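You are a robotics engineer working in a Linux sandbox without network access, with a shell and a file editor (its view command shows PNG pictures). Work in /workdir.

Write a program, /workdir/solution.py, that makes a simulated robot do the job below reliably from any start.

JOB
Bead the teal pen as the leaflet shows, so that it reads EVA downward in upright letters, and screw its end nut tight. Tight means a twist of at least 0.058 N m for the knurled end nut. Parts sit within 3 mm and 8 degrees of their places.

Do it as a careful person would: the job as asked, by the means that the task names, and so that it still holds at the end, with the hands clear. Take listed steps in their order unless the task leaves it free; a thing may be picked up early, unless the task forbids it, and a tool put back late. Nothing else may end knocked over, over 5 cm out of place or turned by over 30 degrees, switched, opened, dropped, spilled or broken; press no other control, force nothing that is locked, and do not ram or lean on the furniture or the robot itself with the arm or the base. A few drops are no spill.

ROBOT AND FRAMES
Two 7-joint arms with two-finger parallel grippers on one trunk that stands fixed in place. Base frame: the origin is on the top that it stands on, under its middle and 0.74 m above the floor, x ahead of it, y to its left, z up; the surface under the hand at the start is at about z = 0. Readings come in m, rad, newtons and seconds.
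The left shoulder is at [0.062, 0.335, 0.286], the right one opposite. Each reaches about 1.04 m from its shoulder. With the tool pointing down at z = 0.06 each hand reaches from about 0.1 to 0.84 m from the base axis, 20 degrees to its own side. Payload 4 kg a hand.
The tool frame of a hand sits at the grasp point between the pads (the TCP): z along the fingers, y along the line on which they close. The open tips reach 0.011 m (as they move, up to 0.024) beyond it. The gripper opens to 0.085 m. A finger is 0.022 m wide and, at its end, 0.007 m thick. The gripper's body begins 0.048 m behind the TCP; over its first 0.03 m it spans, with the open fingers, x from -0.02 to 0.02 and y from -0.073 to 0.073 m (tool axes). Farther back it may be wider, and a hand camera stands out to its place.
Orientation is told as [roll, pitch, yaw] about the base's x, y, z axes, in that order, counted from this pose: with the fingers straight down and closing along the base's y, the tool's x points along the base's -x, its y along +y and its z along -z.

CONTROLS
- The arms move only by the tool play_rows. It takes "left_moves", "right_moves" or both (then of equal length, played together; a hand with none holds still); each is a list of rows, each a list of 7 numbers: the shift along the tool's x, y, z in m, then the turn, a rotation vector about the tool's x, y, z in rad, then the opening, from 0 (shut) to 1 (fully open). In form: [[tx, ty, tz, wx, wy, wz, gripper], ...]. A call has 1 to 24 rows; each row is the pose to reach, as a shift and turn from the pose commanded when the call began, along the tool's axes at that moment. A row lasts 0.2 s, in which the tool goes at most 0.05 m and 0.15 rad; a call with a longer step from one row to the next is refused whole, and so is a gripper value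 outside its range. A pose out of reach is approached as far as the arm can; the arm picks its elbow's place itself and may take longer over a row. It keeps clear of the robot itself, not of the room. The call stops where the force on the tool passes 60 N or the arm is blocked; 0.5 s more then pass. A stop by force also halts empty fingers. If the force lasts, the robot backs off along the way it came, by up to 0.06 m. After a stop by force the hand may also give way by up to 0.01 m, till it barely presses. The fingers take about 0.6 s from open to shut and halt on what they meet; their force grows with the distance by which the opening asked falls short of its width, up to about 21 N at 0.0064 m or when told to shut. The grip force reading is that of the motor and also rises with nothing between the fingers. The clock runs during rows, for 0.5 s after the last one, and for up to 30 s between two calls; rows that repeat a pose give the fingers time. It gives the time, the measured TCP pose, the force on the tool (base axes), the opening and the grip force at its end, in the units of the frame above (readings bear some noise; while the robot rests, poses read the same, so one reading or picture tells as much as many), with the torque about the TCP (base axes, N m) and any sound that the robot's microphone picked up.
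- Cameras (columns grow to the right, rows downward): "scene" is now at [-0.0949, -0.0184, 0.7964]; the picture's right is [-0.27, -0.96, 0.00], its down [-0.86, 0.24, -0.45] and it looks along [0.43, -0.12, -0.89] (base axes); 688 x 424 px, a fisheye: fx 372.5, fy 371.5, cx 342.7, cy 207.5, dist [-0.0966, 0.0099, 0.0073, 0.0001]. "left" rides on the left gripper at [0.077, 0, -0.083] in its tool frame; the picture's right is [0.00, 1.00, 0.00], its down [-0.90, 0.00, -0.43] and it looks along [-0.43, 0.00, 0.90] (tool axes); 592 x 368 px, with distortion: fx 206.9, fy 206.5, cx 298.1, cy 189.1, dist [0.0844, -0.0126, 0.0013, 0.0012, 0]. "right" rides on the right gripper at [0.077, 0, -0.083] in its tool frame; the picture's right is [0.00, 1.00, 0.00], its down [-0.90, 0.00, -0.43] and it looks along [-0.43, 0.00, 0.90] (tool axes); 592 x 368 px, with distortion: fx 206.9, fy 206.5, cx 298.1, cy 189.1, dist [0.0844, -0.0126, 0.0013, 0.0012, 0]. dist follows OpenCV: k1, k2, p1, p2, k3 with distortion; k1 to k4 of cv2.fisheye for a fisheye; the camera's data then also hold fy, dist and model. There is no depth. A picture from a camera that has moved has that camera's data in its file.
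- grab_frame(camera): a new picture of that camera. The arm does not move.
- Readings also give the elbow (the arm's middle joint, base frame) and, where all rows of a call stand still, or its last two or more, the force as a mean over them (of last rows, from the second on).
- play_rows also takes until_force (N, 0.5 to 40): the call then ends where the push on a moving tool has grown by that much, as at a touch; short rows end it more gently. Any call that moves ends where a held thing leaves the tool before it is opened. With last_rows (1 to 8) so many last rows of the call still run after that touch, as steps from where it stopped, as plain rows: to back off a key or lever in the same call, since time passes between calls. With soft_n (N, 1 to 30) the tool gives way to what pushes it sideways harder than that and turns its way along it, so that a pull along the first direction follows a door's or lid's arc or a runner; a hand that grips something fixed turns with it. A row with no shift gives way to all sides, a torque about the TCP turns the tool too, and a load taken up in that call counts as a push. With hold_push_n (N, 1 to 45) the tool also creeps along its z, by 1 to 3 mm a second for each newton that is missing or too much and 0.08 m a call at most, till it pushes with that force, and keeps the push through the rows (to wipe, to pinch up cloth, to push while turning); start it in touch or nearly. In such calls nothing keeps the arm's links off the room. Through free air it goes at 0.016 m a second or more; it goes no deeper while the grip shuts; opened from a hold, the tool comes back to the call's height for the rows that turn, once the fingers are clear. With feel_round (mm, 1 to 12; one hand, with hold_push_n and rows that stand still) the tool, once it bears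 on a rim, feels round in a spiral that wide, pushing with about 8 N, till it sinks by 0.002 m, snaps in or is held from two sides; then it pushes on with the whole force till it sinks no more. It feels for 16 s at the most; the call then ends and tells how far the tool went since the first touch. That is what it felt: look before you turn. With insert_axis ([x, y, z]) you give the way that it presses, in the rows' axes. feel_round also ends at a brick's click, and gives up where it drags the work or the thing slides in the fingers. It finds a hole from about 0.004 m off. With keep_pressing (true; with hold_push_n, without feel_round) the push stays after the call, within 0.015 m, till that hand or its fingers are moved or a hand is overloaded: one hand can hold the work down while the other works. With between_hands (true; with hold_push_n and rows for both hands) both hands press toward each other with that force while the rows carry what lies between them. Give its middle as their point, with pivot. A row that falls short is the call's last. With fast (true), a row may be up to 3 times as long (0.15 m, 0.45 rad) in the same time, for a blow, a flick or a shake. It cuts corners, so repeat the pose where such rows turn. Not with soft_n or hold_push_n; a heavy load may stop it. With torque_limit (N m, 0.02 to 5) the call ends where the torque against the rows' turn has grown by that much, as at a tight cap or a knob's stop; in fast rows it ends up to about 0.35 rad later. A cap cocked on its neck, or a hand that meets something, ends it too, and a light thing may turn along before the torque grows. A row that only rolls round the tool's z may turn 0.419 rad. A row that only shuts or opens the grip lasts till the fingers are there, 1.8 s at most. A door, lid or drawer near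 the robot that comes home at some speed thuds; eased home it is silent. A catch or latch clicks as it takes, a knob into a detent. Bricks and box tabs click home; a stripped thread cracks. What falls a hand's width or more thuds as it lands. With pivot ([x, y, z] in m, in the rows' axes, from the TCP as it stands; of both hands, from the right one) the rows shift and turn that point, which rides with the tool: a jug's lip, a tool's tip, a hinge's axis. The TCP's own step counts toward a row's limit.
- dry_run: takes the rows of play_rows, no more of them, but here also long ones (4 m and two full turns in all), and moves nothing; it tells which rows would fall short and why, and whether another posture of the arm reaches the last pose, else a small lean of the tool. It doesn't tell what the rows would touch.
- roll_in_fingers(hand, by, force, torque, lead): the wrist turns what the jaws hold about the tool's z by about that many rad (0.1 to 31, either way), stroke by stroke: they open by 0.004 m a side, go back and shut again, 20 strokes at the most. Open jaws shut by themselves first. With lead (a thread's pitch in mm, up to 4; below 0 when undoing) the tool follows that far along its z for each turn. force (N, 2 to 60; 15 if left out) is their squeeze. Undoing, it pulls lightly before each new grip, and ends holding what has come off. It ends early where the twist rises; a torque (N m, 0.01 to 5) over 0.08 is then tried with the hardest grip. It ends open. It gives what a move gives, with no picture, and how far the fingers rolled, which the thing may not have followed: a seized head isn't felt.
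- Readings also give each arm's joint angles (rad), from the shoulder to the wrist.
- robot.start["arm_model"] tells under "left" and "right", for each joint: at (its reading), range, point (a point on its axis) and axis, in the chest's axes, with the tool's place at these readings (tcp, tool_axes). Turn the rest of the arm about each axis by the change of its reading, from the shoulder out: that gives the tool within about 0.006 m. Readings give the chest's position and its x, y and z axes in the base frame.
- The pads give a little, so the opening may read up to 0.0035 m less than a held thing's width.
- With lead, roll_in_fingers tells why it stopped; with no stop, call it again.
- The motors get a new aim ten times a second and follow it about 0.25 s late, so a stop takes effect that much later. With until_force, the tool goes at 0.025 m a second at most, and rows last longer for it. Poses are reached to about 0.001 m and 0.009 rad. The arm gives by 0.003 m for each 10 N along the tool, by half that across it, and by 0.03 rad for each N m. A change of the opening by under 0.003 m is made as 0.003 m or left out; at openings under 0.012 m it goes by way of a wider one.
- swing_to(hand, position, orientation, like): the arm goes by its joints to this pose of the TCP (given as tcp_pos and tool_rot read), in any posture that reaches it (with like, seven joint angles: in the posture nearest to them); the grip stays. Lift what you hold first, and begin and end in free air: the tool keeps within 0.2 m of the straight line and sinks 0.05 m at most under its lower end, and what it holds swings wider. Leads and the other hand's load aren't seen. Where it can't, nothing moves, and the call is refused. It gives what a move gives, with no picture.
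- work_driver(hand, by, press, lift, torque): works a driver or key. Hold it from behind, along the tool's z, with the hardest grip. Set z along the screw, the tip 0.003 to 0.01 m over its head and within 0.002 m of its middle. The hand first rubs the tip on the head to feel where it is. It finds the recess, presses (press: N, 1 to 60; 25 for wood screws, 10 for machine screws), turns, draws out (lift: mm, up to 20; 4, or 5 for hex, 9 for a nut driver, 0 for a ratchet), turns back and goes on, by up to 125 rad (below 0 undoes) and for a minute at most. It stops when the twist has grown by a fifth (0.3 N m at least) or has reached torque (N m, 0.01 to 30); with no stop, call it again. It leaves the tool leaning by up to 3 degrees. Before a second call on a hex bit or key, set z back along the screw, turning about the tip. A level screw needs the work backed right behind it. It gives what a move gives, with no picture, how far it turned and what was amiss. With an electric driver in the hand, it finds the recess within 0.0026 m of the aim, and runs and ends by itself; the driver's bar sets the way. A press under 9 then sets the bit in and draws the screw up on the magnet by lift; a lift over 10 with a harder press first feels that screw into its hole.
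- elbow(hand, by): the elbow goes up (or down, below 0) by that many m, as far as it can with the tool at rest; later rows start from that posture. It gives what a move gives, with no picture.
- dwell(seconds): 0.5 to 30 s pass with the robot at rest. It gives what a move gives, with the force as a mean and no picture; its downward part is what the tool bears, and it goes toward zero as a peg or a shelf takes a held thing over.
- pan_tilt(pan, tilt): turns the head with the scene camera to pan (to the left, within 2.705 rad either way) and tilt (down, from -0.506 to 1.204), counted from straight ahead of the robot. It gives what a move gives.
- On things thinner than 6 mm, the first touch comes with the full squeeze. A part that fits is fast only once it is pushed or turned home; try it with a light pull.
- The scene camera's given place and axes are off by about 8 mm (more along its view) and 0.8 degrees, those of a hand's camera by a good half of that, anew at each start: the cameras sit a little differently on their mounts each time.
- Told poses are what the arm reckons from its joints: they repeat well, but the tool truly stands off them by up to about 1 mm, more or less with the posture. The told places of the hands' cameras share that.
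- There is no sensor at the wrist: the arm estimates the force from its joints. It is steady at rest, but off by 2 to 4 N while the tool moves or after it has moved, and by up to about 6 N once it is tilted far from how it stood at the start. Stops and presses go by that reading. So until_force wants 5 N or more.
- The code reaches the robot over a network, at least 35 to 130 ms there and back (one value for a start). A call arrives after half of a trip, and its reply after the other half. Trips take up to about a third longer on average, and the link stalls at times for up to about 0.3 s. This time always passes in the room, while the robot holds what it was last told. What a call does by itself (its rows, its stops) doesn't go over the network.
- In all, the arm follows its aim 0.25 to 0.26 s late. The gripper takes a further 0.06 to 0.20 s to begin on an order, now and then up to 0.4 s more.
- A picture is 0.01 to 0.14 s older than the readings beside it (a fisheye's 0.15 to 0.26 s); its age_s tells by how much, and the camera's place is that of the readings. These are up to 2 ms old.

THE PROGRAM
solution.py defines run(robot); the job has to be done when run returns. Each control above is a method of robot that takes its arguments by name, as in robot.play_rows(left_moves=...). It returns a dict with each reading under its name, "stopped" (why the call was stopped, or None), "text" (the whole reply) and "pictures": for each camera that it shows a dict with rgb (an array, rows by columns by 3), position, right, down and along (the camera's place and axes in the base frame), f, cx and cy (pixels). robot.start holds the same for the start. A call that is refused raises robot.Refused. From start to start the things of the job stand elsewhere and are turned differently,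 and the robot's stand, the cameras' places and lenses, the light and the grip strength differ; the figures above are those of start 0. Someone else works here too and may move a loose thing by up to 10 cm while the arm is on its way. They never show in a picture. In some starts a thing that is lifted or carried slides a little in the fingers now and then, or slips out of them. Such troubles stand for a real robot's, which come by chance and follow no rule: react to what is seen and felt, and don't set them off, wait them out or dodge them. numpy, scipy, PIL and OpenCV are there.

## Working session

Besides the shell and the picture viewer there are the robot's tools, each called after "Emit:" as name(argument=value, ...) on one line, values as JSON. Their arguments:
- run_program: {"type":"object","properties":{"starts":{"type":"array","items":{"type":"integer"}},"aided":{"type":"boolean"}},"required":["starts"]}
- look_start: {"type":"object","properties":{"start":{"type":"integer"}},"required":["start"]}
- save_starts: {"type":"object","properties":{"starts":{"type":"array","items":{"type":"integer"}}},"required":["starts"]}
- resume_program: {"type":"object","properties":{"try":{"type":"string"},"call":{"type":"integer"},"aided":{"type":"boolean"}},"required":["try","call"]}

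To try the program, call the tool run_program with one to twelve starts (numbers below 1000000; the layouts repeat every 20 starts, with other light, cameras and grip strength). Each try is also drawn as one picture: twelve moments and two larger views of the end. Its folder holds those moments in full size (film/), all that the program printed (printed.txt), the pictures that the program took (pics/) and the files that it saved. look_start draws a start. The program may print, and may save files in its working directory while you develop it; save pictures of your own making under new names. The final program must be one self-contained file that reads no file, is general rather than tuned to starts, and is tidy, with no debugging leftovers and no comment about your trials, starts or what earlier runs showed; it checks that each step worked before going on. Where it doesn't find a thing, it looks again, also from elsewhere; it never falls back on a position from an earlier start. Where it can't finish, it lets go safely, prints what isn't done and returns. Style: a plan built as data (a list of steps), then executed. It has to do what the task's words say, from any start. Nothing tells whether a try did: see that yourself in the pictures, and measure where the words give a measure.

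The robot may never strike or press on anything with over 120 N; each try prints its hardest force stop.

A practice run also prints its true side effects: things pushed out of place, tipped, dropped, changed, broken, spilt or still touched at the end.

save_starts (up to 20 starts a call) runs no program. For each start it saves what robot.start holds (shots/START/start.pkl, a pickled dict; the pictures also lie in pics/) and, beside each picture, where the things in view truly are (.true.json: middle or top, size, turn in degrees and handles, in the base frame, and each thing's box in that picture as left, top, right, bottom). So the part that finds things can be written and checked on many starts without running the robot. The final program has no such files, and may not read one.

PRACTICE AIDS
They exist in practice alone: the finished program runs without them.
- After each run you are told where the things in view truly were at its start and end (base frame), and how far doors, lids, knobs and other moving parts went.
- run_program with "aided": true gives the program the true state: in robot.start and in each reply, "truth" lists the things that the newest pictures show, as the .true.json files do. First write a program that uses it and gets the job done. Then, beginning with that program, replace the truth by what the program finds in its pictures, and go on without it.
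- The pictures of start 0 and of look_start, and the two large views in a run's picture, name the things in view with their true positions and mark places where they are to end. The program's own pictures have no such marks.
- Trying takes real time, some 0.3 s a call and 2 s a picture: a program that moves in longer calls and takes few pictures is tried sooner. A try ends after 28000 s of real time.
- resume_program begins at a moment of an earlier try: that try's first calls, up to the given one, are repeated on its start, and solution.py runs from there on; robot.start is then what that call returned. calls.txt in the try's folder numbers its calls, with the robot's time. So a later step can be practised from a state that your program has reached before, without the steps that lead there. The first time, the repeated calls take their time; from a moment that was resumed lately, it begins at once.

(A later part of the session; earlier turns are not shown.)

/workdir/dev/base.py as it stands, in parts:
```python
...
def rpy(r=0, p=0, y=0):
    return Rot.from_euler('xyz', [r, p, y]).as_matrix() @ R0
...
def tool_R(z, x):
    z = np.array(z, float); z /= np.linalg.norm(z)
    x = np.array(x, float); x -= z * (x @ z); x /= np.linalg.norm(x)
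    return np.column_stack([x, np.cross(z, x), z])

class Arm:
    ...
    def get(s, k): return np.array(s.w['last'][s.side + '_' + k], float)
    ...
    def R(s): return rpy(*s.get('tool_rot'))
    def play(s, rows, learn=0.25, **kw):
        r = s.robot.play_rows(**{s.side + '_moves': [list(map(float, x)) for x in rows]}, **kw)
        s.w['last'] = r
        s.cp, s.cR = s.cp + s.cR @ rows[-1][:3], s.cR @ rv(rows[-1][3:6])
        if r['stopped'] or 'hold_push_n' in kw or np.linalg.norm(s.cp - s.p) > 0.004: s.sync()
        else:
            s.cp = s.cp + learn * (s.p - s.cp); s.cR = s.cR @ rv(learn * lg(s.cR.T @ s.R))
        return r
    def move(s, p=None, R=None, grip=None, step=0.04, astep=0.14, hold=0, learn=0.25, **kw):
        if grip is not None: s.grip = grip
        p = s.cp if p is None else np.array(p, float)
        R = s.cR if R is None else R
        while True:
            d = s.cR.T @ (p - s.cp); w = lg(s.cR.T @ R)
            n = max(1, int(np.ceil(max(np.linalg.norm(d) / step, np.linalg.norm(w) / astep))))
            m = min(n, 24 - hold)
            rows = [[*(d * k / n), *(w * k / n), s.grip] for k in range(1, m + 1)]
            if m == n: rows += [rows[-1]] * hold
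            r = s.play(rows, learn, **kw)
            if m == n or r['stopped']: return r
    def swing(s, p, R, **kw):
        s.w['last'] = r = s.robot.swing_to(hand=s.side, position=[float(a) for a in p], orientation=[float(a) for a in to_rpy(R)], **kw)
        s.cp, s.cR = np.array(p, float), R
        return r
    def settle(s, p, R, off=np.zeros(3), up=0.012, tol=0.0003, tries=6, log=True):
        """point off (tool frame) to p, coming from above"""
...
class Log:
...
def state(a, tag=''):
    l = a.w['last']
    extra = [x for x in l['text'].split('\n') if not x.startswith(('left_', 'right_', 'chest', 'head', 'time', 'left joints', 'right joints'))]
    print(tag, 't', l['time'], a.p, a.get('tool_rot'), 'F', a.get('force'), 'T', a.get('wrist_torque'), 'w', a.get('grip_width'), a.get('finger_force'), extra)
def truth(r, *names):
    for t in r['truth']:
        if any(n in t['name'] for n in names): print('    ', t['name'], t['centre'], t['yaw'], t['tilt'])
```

View /tmp/a.png

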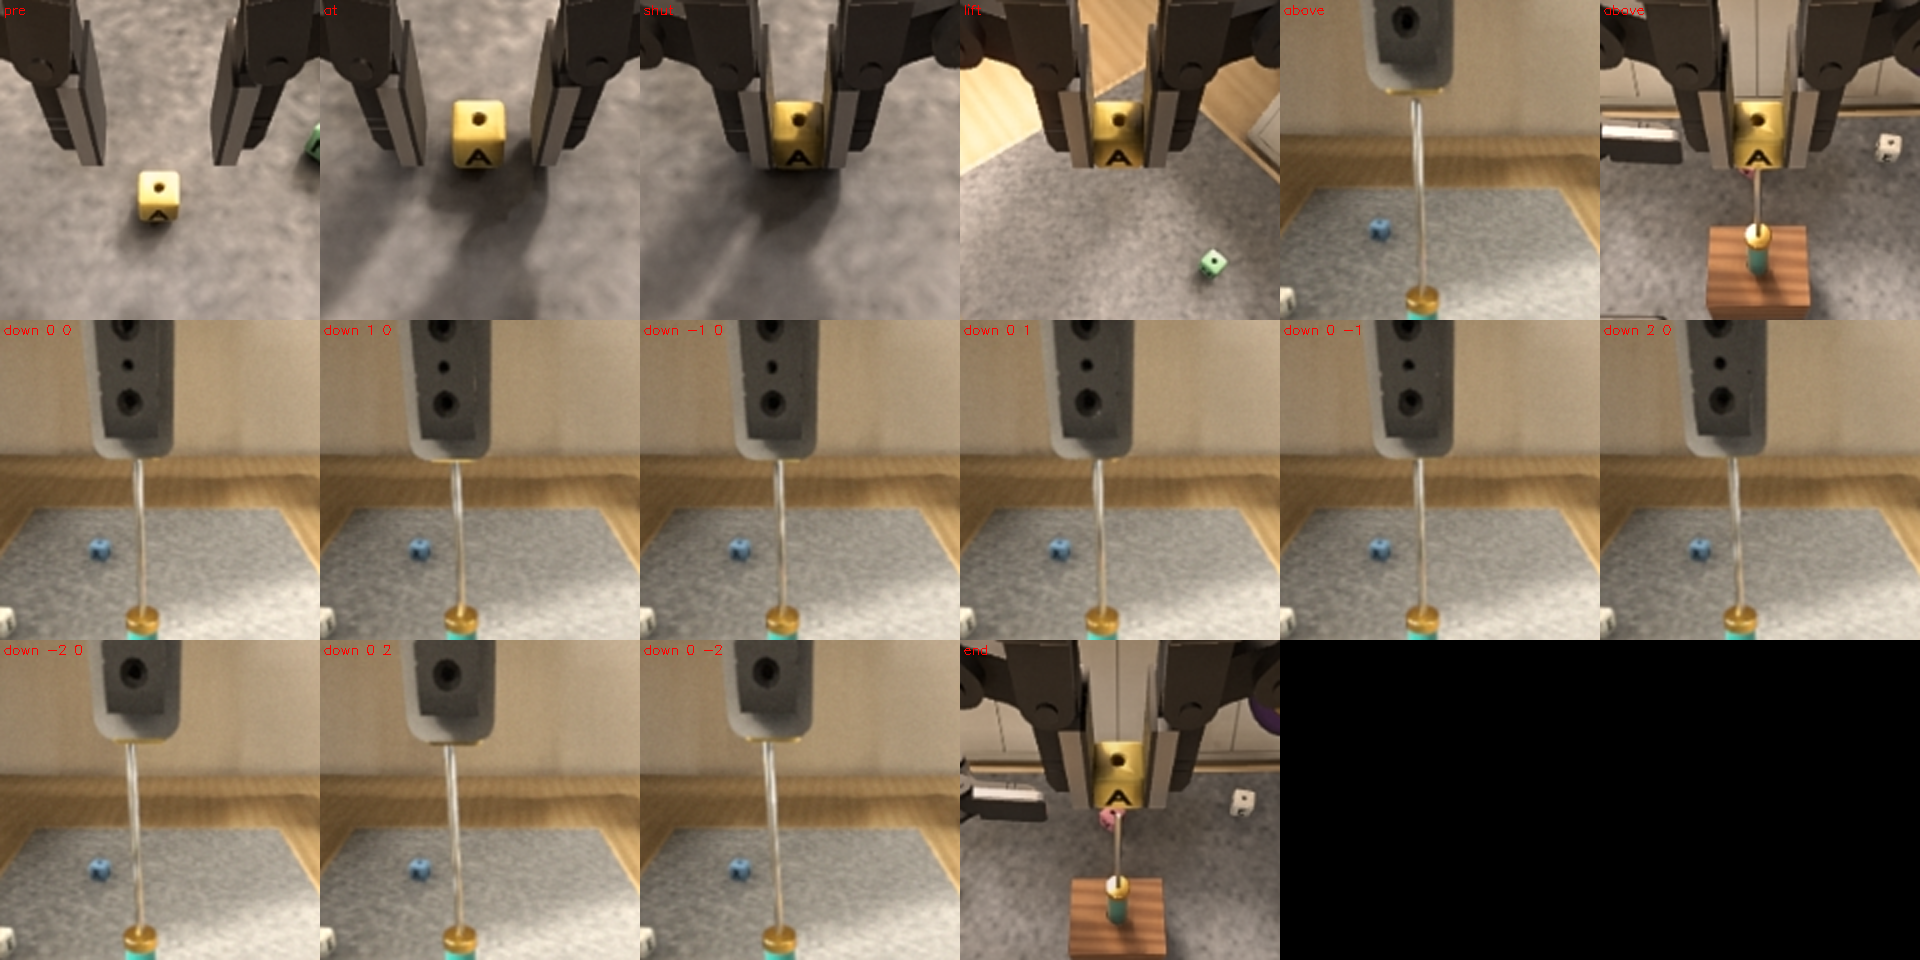

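```bash
cd /workdir && cat > dev/e4.py <<'EOF'
def run(robot):
    W = {'last': robot.start}
    L, A = Arm(robot, 'left', W), Arm(robot, 'right', W)
    snap = Log(robot, W)
    T = {t['name'].split()[0]: t for t in robot.start['truth']}
    px, py = T['teal']['centre'][:2]
    L.move([px, py + 0.35, 0.35])
    for name, zend in (('yellow', 0.126), ('pink', 0.13), ('white', 0.14), ('purple', 0.16), ('knurled', None)):
        c = T[name]['centre']; yaw = np.radians((T[name]['yaw'] + 30) % 90 - 30) if name not in ('purple', 'knurled') else 0
        if name == 'pink': yaw = np.radians(52 + 90)
        R = rpy(0, 0, yaw)
        A.move([c[0], c[1], 0.25], R, grip=0.4)
        A.move([c[0], c[1], 0.08], R); snap('pre')
        A.settle([c[0], c[1], 0.0385], R, log=False); snap('at'); state(A)
        A.move(grip=0.1, hold=3); state(A, 'shut'); snap('shut')
        A.move([c[0], c[1], 0.25]); state(A, 'lift'); truth(snap('lift'), name)
        R = rpy()
        A.move([px, py, 0.23], R)
        off = np.array([0, 0, 0.0265])
        A.settle([px, py, 0.174], R, off, log=False)
        state(A, 'above'); snap('above')
        p = A.cp.copy()
        A.move(p - [0, 0, 0.012], step=0.001, until_force=7, learn=0); state(A, 'down')
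        if zend is None: break
        A.move([p[0], p[1], zend], step=0.004, until_force=7, learn=0); state(A, 'seat')
        truth(snap('seat'), 'cube', 'teal', 'purple')
        A.move(grip=0.4, hold=3)
        A.move([p[0], p[1], 0.25], step=0.02); state(A, 'up')
        truth(snap('up'), 'cube', 'teal', 'purple')
    truth(snap('nut'), 'cube', 'teal', 'purple', 'knurled')
    RL = tool_R([0, -1, -0.1], [0, 0, 1])
    L.swing([px, py + 0.15, 0.22], RL); L.move([px, py + 0.05, 0.09], RL)
    snap('side', 'left')
EOF
cat dev/base.py dev/e4.py > solution.py
```

```text
(no output)
```

Emit:
run_program(starts=[3], aided=true)

```text
start 3: the program did not end by itself; ended at 20511 s after 27150 calls; force stops 0; side effects: none; picture: runs/006_start3/film.png
truly, at the start (base frame, m): yellow letter cube middle [0.278, 0.183, 0.02], turned -127.0 degrees; pink letter cube middle [0.407, 0.034, 0.02], turned 52.0 degrees; white letter cube middle [0.42, -0.071, 0.02], turned 169.0 degrees; purple focal bead middle [0.244, 0.121, 0.021], turned 89.0 degrees; knurled end nut middle [0.207, -0.039, 0.02], turned 81.0 degrees; leaflet middle [0.573, 0.03, 0.133], turned -90.0 degrees; blue letter cube middle [0.365, -0.18, 0.02], turned -104.0 degrees; teal pen middle [0.315, 0.03, 0.094], turned -90.0 degrees; grey project board middle [0.315, 0.03, 0.027], turned -90.0 degrees; green letter cube middle [0.355, 0.16, 0.02], turned -82.0 degrees
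truly, at the end (base frame, m): yellow letter cube middle [0.314, 0.028, 0.108], turned -180.0 degrees; pink letter cube middle [0.407, 0.034, 0.02], turned 52.0 degrees; white letter cube middle [0.42, -0.071, 0.02], turned 169.0 degrees; purple focal bead middle [0.244, 0.121, 0.021], turned 89.0 degrees; knurled end nut middle [0.207, -0.039, 0.02], turned 81.0 degrees; teal pen middle [0.314, 0.029, 0.094], turned -89.0 degrees; grey project board middle [0.315, 0.03, 0.027], turned -90.0 degrees; blue letter cube middle [0.365, -0.18, 0.02], turned -104.0 degrees; green letter cube middle [0.355, 0.16, 0.02], turned -82.0 degrees; leaflet middle [0.573, 0.03, 0.133], turned -90.0 degrees
 t 9.8 [0.278  0.1827 0.0385] [-0.003 -0.002  0.923] F [-1.7 -1.2  1.1] T [ 0.16 -0.12  0.23] w 0.0343 0.0 []
shut t 11.6 [0.278  0.1827 0.0386] [-0.003 -0.002  0.923] F [-1.4 -1.   1.2] T [ 0.13 -0.09  0.22] w 0.0161 16.1 []
lift t 14.2 [0.2787 0.183  0.2497] [-0.003 -0.002  0.923] F [-2.3  0.8  1.1] T [-0.18 -0.34  0.13] w 0.0161 16.3 []
     yellow letter cube [0.279, 0.183, 0.231] -127.0 0
above t 23.2 [0.315  0.0301 0.2004] [ 0.002  0.004 -0.002] F [-1.3  1.   0.6] T [ 0.   -0.16  0.1 ] w 0.0161 16.4 []
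down t 26.4 [0.3151 0.0293 0.1885] [ 0.    -0.003 -0.002] F [-2.7 -0.2 -0.1] T [ 0.03 -0.29  0.05] w 0.0161 16.4 []
seat t 30.2 [0.3145 0.0295 0.1264] [ 0.    -0.003 -0.002] F [-1.7  0.5  2.2] T [ 0.02 -0.16  0.18] w 0.0161 15.8 []
     yellow letter cube [0.315, 0.029, 0.108] 180.0 0
     pink letter cube [0.407, 0.034, 0.02] 52.0 0
     white letter cube [0.42, -0.071, 0.02] 169.0 0
     purple focal bead [0.244, 0.121, 0.021] 89.0 0
     teal pen [0.315, 0.03, 0.094] -90.0 0
     green letter cube [0.355, 0.16, 0.02] -82.0 0
     blue letter cube [0.365, -0.18, 0.02] -104.0 0
up t 33.9 [0.3151 0.0299 0.2503] [ 0.    -0.005 -0.002] F [-3.1  0.6 -0.2] T [-0.06 -0.28 -0.01] w 0.0343 0.1 []
     yellow letter cube [0.315, 0.029, 0.108] 180.0 0
     pink letter cube [0.407, 0.034, 0.02] 52.0 0
     white letter cube [0.42, -0.071, 0.02] 169.0 0
     purple focal bead [0.244, 0.121, 0.021] 89.0 0
     teal pen [0.315, 0.03, 0.094] -90.0 0
     green letter cube [0.355, 0.16, 0.02] -82.0 0
     blue letter cube [0.365, -0.18, 0.02] -104.0 0
```

```bash
cd /workdir; sed -n 28,44p runs/006_start3/calls.txt; ls runs/006_start3/film
```

```text
28 37.6 s play_rows
29 38.3 s play_rows
30 38.4 s grab_frame
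31 39.1 s play_rows
32 40.1 s play_rows
33 41.0 s play_rows
34 42.0 s play_rows
35 43.0 s play_rows
36 43.9 s play_rows
37 44.8 s play_rows
38 45.8 s play_rows
39 46.7 s play_rows
40 47.7 s play_rows
41 48.6 s play_rows
42 49.6 s play_rows
43 50.5 s play_rows
44 51.5 s play_rows
00_0s.png
01_216s.png
02_1142s.png
03_2120s.png
04_3201s.png
05_4828s.png
06_7281s.png
07_8941s.png
08_10978s.png
09_13480s.png
10_18340s.png
11_20511s.png
```

View /workdir/runs/006_start3/film.png

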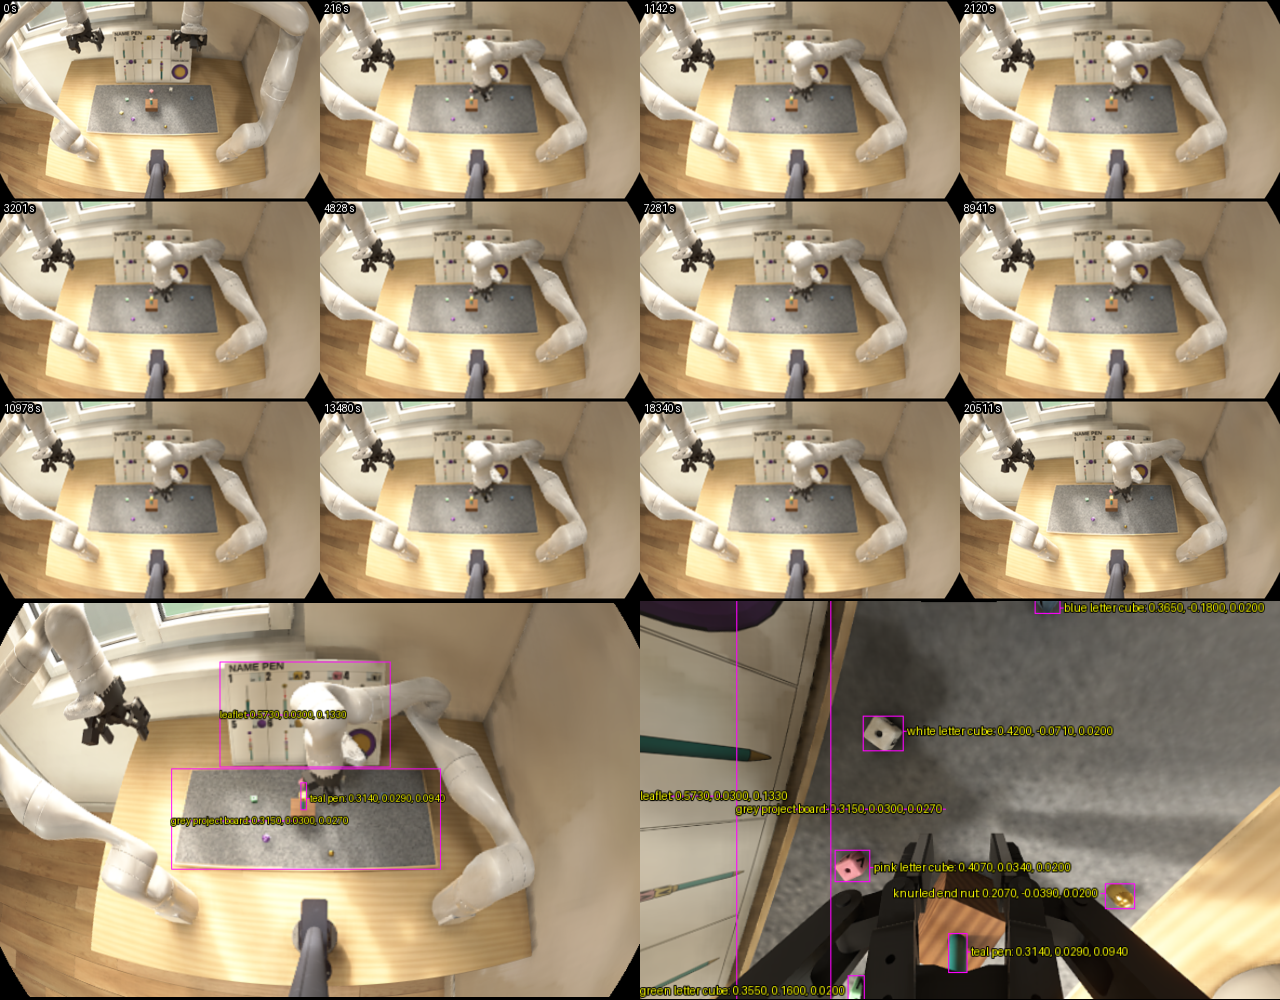

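```bash
cd /workdir && python3 - <<'EOF'
s=open('dev/base.py').read()
s=s.replace("""    def play(s, rows, learn=0.25, **kw):
""","""    def play(s, rows, learn=0.25, **kw):
        s.w['n'] = s.w.get('n', 0) + 1
        if s.w['n'] > 160: raise RuntimeError('call budget')
""")
s=s.replace("        while True:\n            d = s.cR.T","        for _ in range(3):\n            d = s.cR.T")
s=s.replace("            if m == n or r['stopped']: return r\n","""            if not r['stopped'] and m == n and np.linalg.norm(s.p - p) > 0.01: raise RuntimeError('fell short ' + r['text'])
            if m == n or r['stopped']: return r
        raise RuntimeError('no end')
""")
open('dev/base.py','w').write(s)
EOF
cat > dev/e4.py <<'EOF'
def run(robot):
    W = {'last': robot.start}
    L, A = Arm(robot, 'left', W), Arm(robot, 'right', W)
    snap = Log(robot, W)
    T = {t['name'].split()[0]: t for t in robot.start['truth']}
    px, py = T['teal']['centre'][:2]
    L.move([0.3, 0.55, 0.35])
    for dx, dy, z, yaw in ((0.02, 0, 0.25, 0), (0.05, -0.12, 0.22, 20), (0.0, -0.04, 0.22, -90), (-0.06, 0.0, 0.22, -170), (0.03, 0.12, 0.22, -40)):
        A.move([px + dx, py + dy, z], rpy(0, 0, np.radians(yaw))); snap('survey')
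        print(A.get('joint angles'))
    for name, zend, yaw in (('yellow', 0.126, -37), ('pink', 0.13, -38 - 90), ('white', 0.14, -11), ('purple', 0.16, -60), ('knurled', None, 0)):
        c = np.array(T[name]['centre'])
        R = rpy(0, 0, np.radians(yaw))
        A.move([c[0], c[1], 0.24], R, grip=0.4)
        if name == 'pink':
            A.move([c[0], c[1], 0.075], R); snap('pre')
        else:
            A.move(np.array([c[0], c[1], 0.075]) - 0.02 * R[:, 0], R); snap('pre')
        A.move([c[0], c[1], 0.05], R)
        A.move([c[0], c[1], 0.0385], R, step=0.004); snap('at'); state(A)
        A.move(grip=0.0 if name != 'yellow' else 0.1, hold=3); state(A, 'shut'); snap('shut')
        off = A.R.T @ (np.array([c[0], c[1], 0.012]) - A.p); off[1] = 0
        A.move([c[0], c[1], 0.225]); state(A, 'lift')
        R = rpy()
        A.move([px, py - 0.06, 0.215], R); snap('rod')
        A.move([px, py + 0.06, 0.215], R); snap('rod')
        A.move([px, py, 0.215], R); truth(snap('rod'), name, 'teal')
        A.settle([px, py, 0.174], R, off, tol=0.0006, tries=3)
        state(A, 'above')
        p = A.cp.copy()
        r = A.move(p - [0, 0, 0.012], step=0.002, until_force=7, learn=0); state(A, 'down')
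        if zend is None: break
        if r['stopped']: return
        A.move([p[0], p[1], zend], step=0.005, until_force=7, learn=0); state(A, 'seat')
        A.move(grip=0.4, hold=3)
        A.move([p[0], p[1], 0.23], step=0.02); state(A, 'up')
        truth(snap('up'), name, 'teal')
    truth(snap('nut'), 'cube', 'teal', 'purple', 'knurled')
    RL = tool_R([0, -1, -0.1], [0, 0, 1])
    L.swing([px, py + 0.15, 0.22], RL); L.move([px, py + 0.05, 0.09], RL)
    snap('side', 'left')
EOF
cat dev/base.py dev/e4.py > solution.py
```

```text
(no output)
```

Emit:
run_program(starts=[3], aided=true)

```text
start 3: the program ran to its end; ended at 87 s after 75 calls; force stops 0; side effects: pen barrel is still touched; picture: runs/007_start3/film.png
truly, at the start (base frame, m): yellow letter cube middle [0.278, 0.183, 0.02], turned -127.0 degrees; pink letter cube middle [0.407, 0.034, 0.02], turned 52.0 degrees; white letter cube middle [0.42, -0.071, 0.02], turned 169.0 degrees; purple focal bead middle [0.244, 0.121, 0.021], turned 89.0 degrees; knurled end nut middle [0.207, -0.039, 0.02], turned 81.0 degrees; leaflet middle [0.573, 0.03, 0.133], turned -90.0 degrees; blue letter cube middle [0.365, -0.18, 0.02], turned -104.0 degrees; teal pen middle [0.315, 0.03, 0.094], turned -90.0 degrees; grey project board middle [0.315, 0.03, 0.027], turned -90.0 degrees; green letter cube middle [0.355, 0.16, 0.02], turned -82.0 degrees
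truly, at the end (base frame, m): yellow letter cube middle [0.315, 0.028, 0.108], turned -91.0 degrees; pink letter cube middle [0.315, 0.029, 0.124], turned -179.0 degrees; white letter cube middle [0.367, -0.113, 0.02], turned 170.0 degrees; purple focal bead middle [0.244, 0.121, 0.021], turned 89.0 degrees; knurled end nut middle [0.207, -0.039, 0.02], turned 81.0 degrees; teal pen middle [0.315, 0.029, 0.094], turned -90.0 degrees; grey project board middle [0.315, 0.03, 0.027], turned -90.0 degrees; green letter cube middle [0.355, 0.16, 0.02], turned -82.0 degrees; leaflet middle [0.573, 0.03, 0.133], turned -90.0 degrees; blue letter cube middle [0.365, -0.18, 0.02], turned -104.0 degrees
t t 37.1 [0.3144 0.0301 0.1261] [ 0.    -0.001 -0.004] F [-1.2 -2.   2.7] T [ 0.28 -0.16  0.15] w 0.0161 16.1 []
up t 40.6 [0.3155 0.03   0.2302] [ 0.    -0.001 -0.004] F [-0.4 -0.2  0.2] T [ 0.1  -0.02 -0.01] w 0.0343 0.1 []
     yellow letter cube [0.315, 0.028, 0.108] -91.0 1
     teal pen [0.315, 0.029, 0.094] -90.0 1
 t 48.0 [0.4071 0.0339 0.0383] [ 2.000e-03 -4.000e-03 -2.234e+00] F [-1.1  0.4  2.5] T [ 0.02 -0.1   0.25] w 0.0343 0.0 []
shut t 49.6 [0.407  0.0341 0.0383] [ 2.000e-03 -4.000e-03 -2.234e+00] F [-1.2  0.4  2.9] T [ 0.01 -0.12  0.25] w 0.0161 25.8 []
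lift t 51.4 [0.4068 0.033  0.2252] [ 2.000e-03 -4.000e-03 -2.234e+00] F [-0.8 -0.1 -0.6] T [ 0.09 -0.04  0.11] w 0.0161 26.3 []
     pink letter cube [0.315, 0.029, 0.197] -179.0 1
     teal pen [0.315, 0.029, 0.094] -90.0 1
   settle [ 0.32 -0.15 -0.8 ] [0.002 0.002 0.005]
above t 59.7 [0.3154 0.0298 0.1995] [0.002 0.002 0.005] F [-1.2 -0.1  0.6] T [-0.02 -0.12  0.11] w 0.0161 25.4 []
down t 61.7 [0.3155 0.0299 0.1884] [0.002 0.    0.005] F [-1.6  0.4  1.4] T [ 0.02 -0.07  0.16] w 0.0161 26.3 []
seat t 64.5 [0.315  0.0301 0.1419] [0.002 0.    0.005] F [-1.2 -0.9  4.1] T [ 0.22 -0.04  0.06] w 0.0161 25.1 ["stopped in row 11 (right hand): the force on the tool changed by as much as was asked; the commanded pose now lies on the row's line, as far along as the tool got"]
up t 67.7 [0.3153 0.0297 0.2305] [0.004 0.    0.004] F [-1.6  1.7 -1.5] T [-0.12 -0.18  0.03] w 0.0341 0.1 []
     pink letter cube [0.315, 0.029, 0.124] -179.0 1
     teal pen [0.315, 0.029, 0.094] -90.0 1
 t 74.1 [ 0.4201 -0.0714  0.0386] [-0.002 -0.002 -0.192] F [-0.5  0.8  2.5] T [-0.08  0.1   0.21] w 0.0341 0.1 []
shut t 75.9 [ 0.42   -0.0715  0.0385] [-0.002 -0.002 -0.192] F [-0.3  0.9  2.4] T [-0.09  0.13  0.21] w 0.0 20.2 []
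lift t 77.5 [ 0.4199 -0.0718  0.2253] [ 0.    -0.004 -0.192] F [-0.3  1.1 -1.6] T [-0.08  0.13 -0.06] w 0.0 19.9 []
     white letter cube [0.367, -0.113, 0.02] 170.0 0
     teal pen [0.315, 0.029, 0.094] -90.0 1
   settle [ 0.75 -0.12  0.3 ] [ 0.003  0.004 -0.   ]
   settle [-0.47  0.17  0.1 ] [-0.005  0.001  0.   ]
above t 85.4 [0.3147 0.0303 0.2006] [-0.005  0.001  0.   ] F [-2.5  1.9  2.5] T [-0.23 -0.23  0.31] w 0.0 19.8 []
down t 87.3 [0.3152 0.0307 0.1953] [-0.004  0.     0.   ] F [-2.4  0.8  3.2] T [-0.1  -0.24  0.15] w 0.0 20.0 ["stopped in row 7 (right hand): the force on the tool changed by as much as was asked; the commanded pose now lies on the row's line, as far along as the tool got"]
```

```bash
cd /workdir; sed -e 's/stopped in row \([0-9]*\).*asked.*/STOP \1/' runs/007_start3/printed.txt | cut -c1-150 | grep -v "^ t\|^up\|^lift"; tail -8 runs/007_start3/calls.txt
```

```text
[ 0.456  0.485 -0.705  1.534  0.325  1.241  1.932]
[ 0.059  0.394 -0.819  1.803  0.326  1.08   2.494]
[ 0.604  0.363 -0.389  1.742  0.152  1.07   0.525]
[ 0.967  0.335 -0.133  1.752  0.045  1.058 -0.941]
[ 0.73   0.737 -0.618  1.192  0.412  1.332  1.131]
shut t 23.8 [0.2781 0.1832 0.038 ] [ 0.002  0.    -0.644] F [-0.6  1.3  1.5] T [-0.23  0.    0.18] w 0.0161 16.3 []
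     yellow letter cube [0.315, 0.03, 0.198] -91.0 0
     teal pen [0.315, 0.03, 0.094] -90.0 0
   settle [-0.03 -0.    0.1 ] [-0.    -0.001 -0.004]
above t 32.0 [0.3149 0.03   0.2001] [ 0.    -0.001 -0.004] F [-0.1  0.   2.4] T [0.01 0.11 0.17] w 0.0161 16.0 []
down t 33.9 [0.3148 0.0299 0.1881] [ 0.     0.    -0.004] F [-2.2  0.2  1.1] T [ 0.04 -0.18  0.18] w 0.0161 17.0 []
seat t 37.1 [0.3144 0.0301 0.1261] [ 0.    -0.001 -0.004] F [-1.2 -2.   2.7] T [ 0.28 -0.16  0.15] w 0.0161 16.1 []
     yellow letter cube [0.315, 0.028, 0.108] -91.0 1
     teal pen [0.315, 0.029, 0.094] -90.0 1
shut t 49.6 [0.407  0.0341 0.0383] [ 2.000e-03 -4.000e-03 -2.234e+00] F [-1.2  0.4  2.9] T [ 0.01 -0.12  0.25] w 0.0161 25.8 []
     pink letter cube [0.315, 0.029, 0.197] -179.0 1
     teal pen [0.315, 0.029, 0.094] -90.0 1
   settle [ 0.32 -0.15 -0.8 ] [0.002 0.002 0.005]
above t 59.7 [0.3154 0.0298 0.1995] [0.002 0.002 0.005] F [-1.2 -0.1  0.6] T [-0.02 -0.12  0.11] w 0.0161 25.4 []
down t 61.7 [0.3155 0.0299 0.1884] [0.002 0.    0.005] F [-1.6  0.4  1.4] T [ 0.02 -0.07  0.16] w 0.0161 26.3 []
seat t 64.5 [0.315  0.0301 0.1419] [0.002 0.    0.005] F [-1.2 -0.9  4.1] T [ 0.22 -0.04  0.06] w 0.0161 25.1 ["STOP 11
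     pink letter cube [0.315, 0.029, 0.124] -179.0 1
     teal pen [0.315, 0.029, 0.094] -90.0 1
shut t 75.9 [ 0.42   -0.0715  0.0385] [-0.002 -0.002 -0.192] F [-0.3  0.9  2.4] T [-0.09  0.13  0.21] w 0.0 20.2 []
     white letter cube [0.367, -0.113, 0.02] 170.0 0
     teal pen [0.315, 0.029, 0.094] -90.0 1
   settle [ 0.75 -0.12  0.3 ] [ 0.003  0.004 -0.   ]
   settle [-0.47  0.17  0.1 ] [-0.005  0.001  0.   ]
above t 85.4 [0.3147 0.0303 0.2006] [-0.005  0.001  0.   ] F [-2.5  1.9  2.5] T [-0.23 -0.23  0.31] w 0.0 19.8 []
down t 87.3 [0.3152 0.0307 0.1953] [-0.004  0.     0.   ] F [-2.4  0.8  3.2] T [-0.1  -0.24  0.15] w 0.0 20.0 ["STOP 7
68 80.2 s grab_frame
69 81.3 s play_rows
70 81.4 s grab_frame
71 82.1 s play_rows
72 83.5 s play_rows
73 84.2 s play_rows
74 85.4 s play_rows
75 87.3 s play_rows
```

```bash
cd /workdir; sed -n 48,60p runs/007_start3/calls.txt | tr '\n' ';'; python3 - <<'EOF'
import pickle
o=pickle.load(open('runs/007_start3/e.pkl','rb'))
for n,c,p,d in o:
    print(n,d['time'],[t['centre'] for t in d['truth'] if 'white' in t['name']],d['right_tcp_pos'])
EOF
cat > dev/e5.py <<'EOF'
def run(robot):
    W = {'last': robot.start}
    L, A = Arm(robot, 'left', W), Arm(robot, 'right', W)
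    A.grip = 0.4
    snap = Log(robot, W)
    def tr(r): return {t['name'].split()[0]: t for t in r['truth']}
    T = tr(snap('first'))
    px, py = 0.315, 0.029
    for name, zend, yaw in (('white', 0.14, -100), ('purple', 0.16, -60), ('knurled', None, 0)):
        R = rpy(0, 0, np.radians(yaw))
        c = np.array(T[name]['centre'])
        A.move([c[0], c[1], 0.23], R, grip=0.4)
        A.move(np.array([c[0], c[1], 0.075]) - 0.02 * R[:, 0], R); T.update(tr(snap('pre')))
        if np.linalg.norm(c - T[name]['centre']) > 0.003:
            print('moved', T[name]); A.move(A.cp + [0, 0, 0.15]); c = np.array(T[name]['centre']); A.move([c[0], c[1], 0.23], R)
        A.move([c[0], c[1], 0.05], R)
        A.move([c[0], c[1], 0.0385], R, step=0.004); snap('at'); state(A)
        A.move(grip=0.0, hold=3); state(A, 'shut'); snap('shut')
        off = A.R.T @ (np.array([c[0], c[1], 0.012]) - A.p); off[1] = 0
        A.move([c[0], c[1], 0.225]); state(A, 'lift')
        R = rpy()
        A.move([px, py - 0.06, 0.215], R); snap('rod')
        A.move([px, py + 0.06, 0.215], R); snap('rod')
        A.move([px, py, 0.215], R); r = snap('rod'); truth(r, name, 'teal'); T.update(tr(r))
        A.settle([px, py, 0.174], R, off, tol=0.0006, tries=3)
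        state(A, 'above')
        p = A.cp.copy()
        r = A.move(p - [0, 0, 0.012], step=0.002, until_force=7, learn=0); state(A, 'down')
        if zend is None: break
        if r['stopped']: return
        A.move([p[0], p[1], zend], step=0.005, until_force=7, learn=0); state(A, 'seat')
        A.move(grip=0.4, hold=3)
        A.move([p[0], p[1], 0.23], step=0.02); state(A, 'up')
        truth(snap('up'), name, 'teal')
    truth(snap('nut'), 'cube', 'teal', 'purple', 'knurled')
    RL = tool_R([0, -1, -0.1], [0, 0, 1])
    L.swing([px, py + 0.15, 0.22], RL); L.move([px, py + 0.05, 0.09], RL)
    snap('side', 'left')
    L.move([px, py + 0.05, 0.09], RL)
EOF
cat dev/base.py dev/e5.py > solution.py
```

```text
48 57.6 s grab_frame;49 58.4 s play_rows;50 59.7 s play_rows;51 61.7 s play_rows;52 64.5 s play_rows;53 66.1 s play_rows;54 67.7 s play_rows;55 67.7 s grab_frame;56 69.8 s play_rows;57 72.1 s play_rows;58 72.2 s grab_frame;59 72.9 s play_rows;60 74.1 s play_rows;survey 4.5 [[0.42, -0.071, 0.02]] [0.3359, 0.0297, 0.251]
survey 6.0 [[0.42, -0.071, 0.02]] [0.3654, -0.0901, 0.2209]
survey 9.6 [[0.42, -0.071, 0.02]] [0.3153, -0.0098, 0.2196]
survey 13.0 [[0.42, -0.071, 0.02]] [0.2552, 0.0299, 0.2197]
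survey 17.0 [[0.42, -0.071, 0.02]] [0.3442, 0.1502, 0.2195]
pre 20.1 [[0.42, -0.071, 0.02]] [0.2935, 0.1714, 0.0753]
at 22.0 [[0.42, -0.071, 0.02]] [0.278, 0.1832, 0.0379]
shut 23.8 [[0.42, -0.071, 0.02]] [0.2781, 0.1832, 0.038]
rod 27.2 [[0.42, -0.071, 0.02]] [0.3146, -0.0303, 0.2152]
rod 28.8 [[0.42, -0.071, 0.02]] [0.3143, 0.0902, 0.2153]
rod 29.8 [[0.42, -0.071, 0.02]] [0.3146, 0.03, 0.2159]
up 40.6 [[0.42, -0.071, 0.02]] [0.3155, 0.03, 0.2302]
pre 46.0 [[0.42, -0.071, 0.02]] [0.4068, 0.0341, 0.0748]
at 48.0 [[0.42, -0.071, 0.02]] [0.4071, 0.0339, 0.0383]
shut 49.6 [[0.42, -0.071, 0.02]] [0.407, 0.0341, 0.0383]
rod 55.1 [[0.42, -0.071, 0.02]] [0.3154, -0.0303, 0.2152]
rod 56.5 [[0.42, -0.071, 0.02]] [0.3149, 0.0899, 0.2148]
rod 57.6 [[0.42, -0.071, 0.02]] [0.3147, 0.029, 0.2149]
up 67.7 [[0.42, -0.071, 0.02]] [0.3153, 0.0297, 0.2305]
pre 72.1 [[0.367, -0.113, 0.02]] [0.4401, -0.0758, 0.0753]
at 74.1 [[0.367, -0.113, 0.02]] [0.4201, -0.0714, 0.0386]
shut 75.9 [[0.367, -0.113, 0.02]] [0.42, -0.0715, 0.0385]
rod 78.7 [[0.367, -0.113, 0.02]] [0.3154, -0.03, 0.2155]
rod 80.1 [[0.367, -0.113, 0.02]] [0.315, 0.0906, 0.2158]
rod 81.3 [[0.367, -0.113, 0.02]] [0.3155, 0.0299, 0.2156]
```

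Emit:
resume_program(try="runs/007_start3", call=54, aided=true)

```text
start 3: the program ran to its end; ended at 94 s after 23 calls; force stops 0; side effects: pen barrel is still touched; picture: runs/008_start3/film.png
truly, at the start (base frame, m): yellow letter cube middle [0.278, 0.183, 0.02], turned -127.0 degrees; pink letter cube middle [0.407, 0.034, 0.02], turned 52.0 degrees; white letter cube middle [0.42, -0.071, 0.02], turned 169.0 degrees; purple focal bead middle [0.244, 0.121, 0.021], turned 89.0 degrees; knurled end nut middle [0.207, -0.039, 0.02], turned 81.0 degrees; leaflet middle [0.573, 0.03, 0.133], turned -90.0 degrees; blue letter cube middle [0.365, -0.18, 0.02], turned -104.0 degrees; teal pen middle [0.315, 0.03, 0.094], turned -90.0 degrees; grey project board middle [0.315, 0.03, 0.027], turned -90.0 degrees; green letter cube middle [0.355, 0.16, 0.02], turned -82.0 degrees
truly, at the end (base frame, m): yellow letter cube middle [0.315, 0.029, 0.108], turned -91.0 degrees; pink letter cube middle [0.315, 0.029, 0.124], turned -179.0 degrees; white letter cube middle [0.367, -0.113, 0.02], turned 170.0 degrees; purple focal bead middle [0.244, 0.121, 0.021], turned 89.0 degrees; knurled end nut middle [0.207, -0.039, 0.02], turned 81.0 degrees; teal pen middle [0.315, 0.029, 0.094], turned -90.0 degrees; grey project board middle [0.315, 0.03, 0.027], turned -90.0 degrees; green letter cube middle [0.355, 0.16, 0.02], turned -82.0 degrees; leaflet middle [0.573, 0.03, 0.133], turned -90.0 degrees; blue letter cube middle [0.365, -0.18, 0.02], turned -104.0 degrees
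moved {'name': 'white letter cube', 'centre': [0.391, -0.094, 0.02], 'size': [0.016, 0.016, 0.016], 'yaw': 171.0, 'tilt': 1, 'foot_top_z': [0.012, 0.028]}
 t 77.1 [ 0.3907 -0.0944  0.0387] [-0.002 -0.003 -1.745] F [-1.2  0.5  0.9] T [ 0.05 -0.13  0.21] w 0.0341 0.1 []
shut t 78.9 [ 0.3907 -0.0945  0.0386] [-0.002 -0.003 -1.745] F [-1.1  0.7  0.8] T [ 0.02 -0.12  0.21] w 0.0 20.9 []
lift t 80.5 [ 0.3904 -0.0942  0.2249] [ 0.    -0.002 -1.745] F [-0.9 -0.1  2. ] T [ 0.02 -0.05 -0.1 ] w 0.0 20.7 []
     white letter cube [0.367, -0.113, 0.02] 170.0 0
     teal pen [0.315, 0.029, 0.094] -90.0 1
   settle [-0.08  0.75 -0.6 ] [-0.002  0.002 -0.004]
   settle [0.26 0.14 0.4 ] [-0.002 -0.007  0.005]
above t 91.7 [0.3157 0.0292 0.201 ] [-0.002 -0.007  0.005] F [-1.1  0.3  3.1] T [ 0.09 -0.07  0.18] w 0.0 20.7 []
down t 93.7 [0.316  0.0296 0.1949] [-0.002 -0.007  0.005] F [-0.7 -0.3  3.3] T [ 0.12  0.   -0.06] w 0.0 20.3 ["stopped in row 7 (right hand): the force on the tool changed by as much as was asked; the commanded pose now lies on the row's line, as far along as the tool got"]
```

```bash
cd /workdir; ls runs; d=$(ls -d runs/* | tail -1); sed -e 's/stopped in row \([0-9]*\).*asked.*/STOP \1/' $d/printed.txt | cut -c1-150 | grep -v "^ t\|^up\|^lift"; tail -8 $d/calls.txt
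```

```text
002_start1
003_start0
004_start3
005_start3
006_start3
007_start3
008_start3
moved {'name': 'white letter cube', 'centre': [0.391, -0.094, 0.02], 'size': [0.016, 0.016, 0.016], 'yaw': 171.0, 'tilt': 1, 'foot_top_z': [0.012, 0.0
shut t 78.9 [ 0.3907 -0.0945  0.0386] [-0.002 -0.003 -1.745] F [-1.1  0.7  0.8] T [ 0.02 -0.12  0.21] w 0.0 20.9 []
     white letter cube [0.367, -0.113, 0.02] 170.0 0
     teal pen [0.315, 0.029, 0.094] -90.0 1
   settle [-0.08  0.75 -0.6 ] [-0.002  0.002 -0.004]
   settle [0.26 0.14 0.4 ] [-0.002 -0.007  0.005]
above t 91.7 [0.3157 0.0292 0.201 ] [-0.002 -0.007  0.005] F [-1.1  0.3  3.1] T [ 0.09 -0.07  0.18] w 0.0 20.7 []
down t 93.7 [0.316  0.0296 0.1949] [-0.002 -0.007  0.005] F [-0.7 -0.3  3.3] T [ 0.12  0.   -0.06] w 0.0 20.3 ["STOP 7
70 85.7 s grab_frame
71 87.4 s play_rows
72 87.5 s grab_frame
73 88.2 s play_rows
74 89.6 s play_rows
75 90.3 s play_rows
76 91.7 s play_rows
77 93.7 s play_rows
```

```bash
cd /workdir; python3 - <<'EOF'
s=open('dev/e5.py').read()
s=s.replace("""            print('moved', T[name]); A.move(A.cp + [0, 0, 0.15]); c""","""            print('moved', T[name]); A.move(A.cp + [0, 0, 0.15]); T.update(tr(snap('again'))); c""")
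open('dev/e5.py','w').write(s)
EOF
cat dev/base.py dev/e5.py > solution.py
```

```text
(no output)
```

Emit:
resume_program(try="runs/007_start3", call=54, aided=true)

```text
start 3: the program ran to its end; ended at 146 s after 75 calls; force stops 0; side effects: pen nut is still touched; picture: runs/009_start3/film.png
truly, at the start (base frame, m): yellow letter cube middle [0.278, 0.183, 0.02], turned -127.0 degrees; pink letter cube middle [0.407, 0.034, 0.02], turned 52.0 degrees; white letter cube middle [0.42, -0.071, 0.02], turned 169.0 degrees; purple focal bead middle [0.244, 0.121, 0.021], turned 89.0 degrees; knurled end nut middle [0.207, -0.039, 0.02], turned 81.0 degrees; leaflet middle [0.573, 0.03, 0.133], turned -90.0 degrees; blue letter cube middle [0.365, -0.18, 0.02], turned -104.0 degrees; teal pen middle [0.315, 0.03, 0.094], turned -90.0 degrees; grey project board middle [0.315, 0.03, 0.027], turned -90.0 degrees; green letter cube middle [0.355, 0.16, 0.02], turned -82.0 degrees
truly, at the end (base frame, m): yellow letter cube middle [0.314, 0.029, 0.108], turned -88.0 degrees; pink letter cube middle [0.314, 0.029, 0.124], turned -177.0 degrees; white letter cube middle [0.314, 0.029, 0.14], turned -88.0 degrees; purple focal bead middle [0.314, 0.029, 0.157], turned 155.0 degrees; knurled end nut middle [0.315, 0.029, 0.178], turned 77.0 degrees; teal pen middle [0.315, 0.029, 0.094], turned -89.0 degrees; grey project board middle [0.315, 0.03, 0.027], turned -90.0 degrees; green letter cube middle [0.355, 0.16, 0.02], turned -82.0 degrees; leaflet middle [0.573, 0.03, 0.133], turned -90.0 degrees; blue letter cube middle [0.365, -0.18, 0.02], turned -104.0 degrees
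1 []
shut t 102.7 [0.2445 0.1207 0.0382] [-0.003 -0.003 -1.051] F [-1.6  0.1  2.7] T [-0.06 -0.15  0.16] w 0.02 25.8 []
lift t 104.4 [0.2436 0.1202 0.2256] [ 0.002 -0.002 -1.049] F [-1.   0.7  0.6] T [-0.04 -0.01 -0.04] w 0.02 25.3 []
     purple focal bead [0.314, 0.029, 0.199] 150.0 0
     teal pen [0.316, 0.029, 0.094] -90.0 1
   settle [-0.89 -0.3  -0.4 ] [0.    0.    0.004]
   settle [0.51 0.5  0.5 ] [ 0.     0.    -0.005]
   settle [0.21 0.2  0.  ] [ 0.     0.    -0.005]
above t 115.7 [0.3158 0.0292 0.2002] [ 0.     0.    -0.005] F [-1.4 -0.7  2.7] T [ 0.14 -0.18  0.23] w 0.02 26.1 []
down t 117.7 [0.3162 0.0289 0.1883] [ 0.     0.    -0.005] F [-1.8 -2.2  3.9] T [ 0.45 -0.28  0.11] w 0.02 26.1 []
seat t 119.4 [0.3159 0.0291 0.1733] [ 0.004 -0.003 -0.007] F [-1.2 -1.3  1.7] T [ 0.15 -0.03  0.02] w 0.0195 26.1 ["stopped in row 6 (right hand): the force on the tool changed by as much as was asked; the commanded pose now lies on the row's line, as far along as the tool got"]
up t 122.3 [0.3162 0.0289 0.2311] [ 0.002  0.002 -0.006] F [-0.1 -1.1  1.5] T [ 0.23  0.13 -0.09] w 0.0341 0.1 []
     purple focal bead [0.316, 0.029, 0.157] 154.0 1
     teal pen [0.315, 0.029, 0.094] -87.0 1
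 t 127.0 [ 0.2071 -0.0393  0.0386] [-0.005  0.002  0.002] F [-1.1 -0.2  0.9] T [ 0.05 -0.25  0.11] w 0.0341 0.1 []
shut t 128.8 [ 0.207  -0.0395  0.0386] [0.004 0.002 0.002] F [-1.5 -0.3  0.2] T [ 0.12 -0.23  0.05] w 0.0135 26.4 []
lift t 130.4 [ 0.2062 -0.0397  0.2253] [0.004 0.    0.002] F [-0.2 -1.9 -0.6] T [ 0.29  0.12 -0.03] w 0.0135 25.8 []
     knurled end nut [0.315, 0.029, 0.197] 80.0 0
     teal pen [0.315, 0.029, 0.094] -87.0 1
   settle [-0.27  0.15 -0.7 ] [-0.002  0.001  0.002]
above t 136.5 [0.3147 0.0292 0.1999] [-0.002  0.001  0.002] F [-3.6  0.2  2.3] T [ 0.06 -0.5   0.23] w 0.0135 25.7 []
down t 138.3 [0.3149 0.03   0.1959] [0.    0.    0.002] F [-2.6  0.2  1.9] T [ 0.14 -0.4   0.07] w 0.0135 25.7 ["stopped in row 6 (right hand): the force on the tool changed by as much as was asked; the commanded pose now lies on the row's line, as far along as the tool got"]
     yellow letter cube [0.314, 0.029, 0.108] -87.0 0
     pink letter cube [0.314, 0.029, 0.124] -177.0 0
     white letter cube [0.314, 0.03, 0.14] -87.0 0
     purple focal bead [0.314, 0.03, 0.157] 156.0 0
     knurled end nut [0.315, 0.03, 0.177] 77.0 0
     teal pen [0.315, 0.03, 0.094] -88.0 0
     green letter cube [0.355, 0.16, 0.02] -82.0 0
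     blue letter cube [0.365, -0.18, 0.02] -104.0 0
```

```bash
cd /workdir; d=$(ls -d runs/* | tail -1); sed -e 's/stopped in row \([0-9]*\).*asked.*/STOP \1/' $d/printed.txt | cut -c1-150 | grep -v "^ t\|^up\|^lift"; tail -8 $d/calls.txt
```

```text
moved {'name': 'white letter cube', 'centre': [0.391, -0.094, 0.02], 'size': [0.016, 0.016, 0.016], 'yaw': 171.0, 'tilt': 1, 'foot_top_z': [0.012, 0.0
shut t 79.3 [ 0.3664 -0.1131  0.0388] [-0.002 -0.003 -1.745] F [-0.3  0.7  1.3] T [0.   0.13 0.13] w 0.0161 26.2 []
     white letter cube [0.315, 0.028, 0.197] -90.0 0
     teal pen [0.315, 0.029, 0.094] -90.0 1
   settle [ 0.02  0.45 -0.1 ] [-0.002 -0.004  0.002]
above t 88.5 [0.3152 0.0295 0.2007] [-0.002 -0.004  0.002] F [-0.3  0.6  3. ] T [-0.1   0.05  0.15] w 0.0161 26.1 []
down t 90.2 [0.3151 0.0296 0.1884] [-0.004 -0.004  0.002] F [0.1 0.4 2. ] T [-0.03  0.02  0.19] w 0.0161 26.2 []
seat t 92.5 [0.3157 0.0301 0.1587] [ 0.002 -0.005  0.003] F [-1.8 -0.5  4.2] T [ 0.2  -0.16  0.05] w 0.0161 25.4 ["STOP 9
     white letter cube [0.317, 0.029, 0.14] -90.0 1
     teal pen [0.316, 0.029, 0.094] -90.0 1
shut t 102.7 [0.2445 0.1207 0.0382] [-0.003 -0.003 -1.051] F [-1.6  0.1  2.7] T [-0.06 -0.15  0.16] w 0.02 25.8 []
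     purple focal bead [0.314, 0.029, 0.199] 150.0 0
     teal pen [0.316, 0.029, 0.094] -90.0 1
   settle [-0.89 -0.3  -0.4 ] [0.    0.    0.004]
   settle [0.51 0.5  0.5 ] [ 0.     0.    -0.005]
   settle [0.21 0.2  0.  ] [ 0.     0.    -0.005]
above t 115.7 [0.3158 0.0292 0.2002] [ 0.     0.    -0.005] F [-1.4 -0.7  2.7] T [ 0.14 -0.18  0.23] w 0.02 26.1 []
down t 117.7 [0.3162 0.0289 0.1883] [ 0.     0.    -0.005] F [-1.8 -2.2  3.9] T [ 0.45 -0.28  0.11] w 0.02 26.1 []
seat t 119.4 [0.3159 0.0291 0.1733] [ 0.004 -0.003 -0.007] F [-1.2 -1.3  1.7] T [ 0.15 -0.03  0.02] w 0.0195 26.1 ["STOP 6
     purple focal bead [0.316, 0.029, 0.157] 154.0 1
     teal pen [0.315, 0.029, 0.094] -87.0 1
shut t 128.8 [ 0.207  -0.0395  0.0386] [0.004 0.002 0.002] F [-1.5 -0.3  0.2] T [ 0.12 -0.23  0.05] w 0.0135 26.4 []
     knurled end nut [0.315, 0.029, 0.197] 80.0 0
     teal pen [0.315, 0.029, 0.094] -87.0 1
   settle [-0.27  0.15 -0.7 ] [-0.002  0.001  0.002]
above t 136.5 [0.3147 0.0292 0.1999] [-0.002  0.001  0.002] F [-3.6  0.2  2.3] T [ 0.06 -0.5   0.23] w 0.0135 25.7 []
down t 138.3 [0.3149 0.03   0.1959] [0.    0.    0.002] F [-2.6  0.2  1.9] T [ 0.14 -0.4   0.07] w 0.0135 25.7 ["STOP 6
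     yellow letter cube [0.314, 0.029, 0.108] -87.0 0
     pink letter cube [0.314, 0.029, 0.124] -177.0 0
     white letter cube [0.314, 0.03, 0.14] -87.0 0
     purple focal bead [0.314, 0.03, 0.157] 156.0 0
     knurled end nut [0.315, 0.03, 0.177] 77.0 0
     teal pen [0.315, 0.03, 0.094] -88.0 0
     green letter cube [0.355, 0.16, 0.02] -82.0 0
     blue letter cube [0.365, -0.18, 0.02] -104.0 0
122 135.2 s play_rows
123 136.5 s play_rows
124 138.3 s play_rows
125 138.4 s grab_frame
126 143.1 s swing_to
127 144.7 s play_rows
128 144.8 s grab_frame
129 145.6 s play_rows
```

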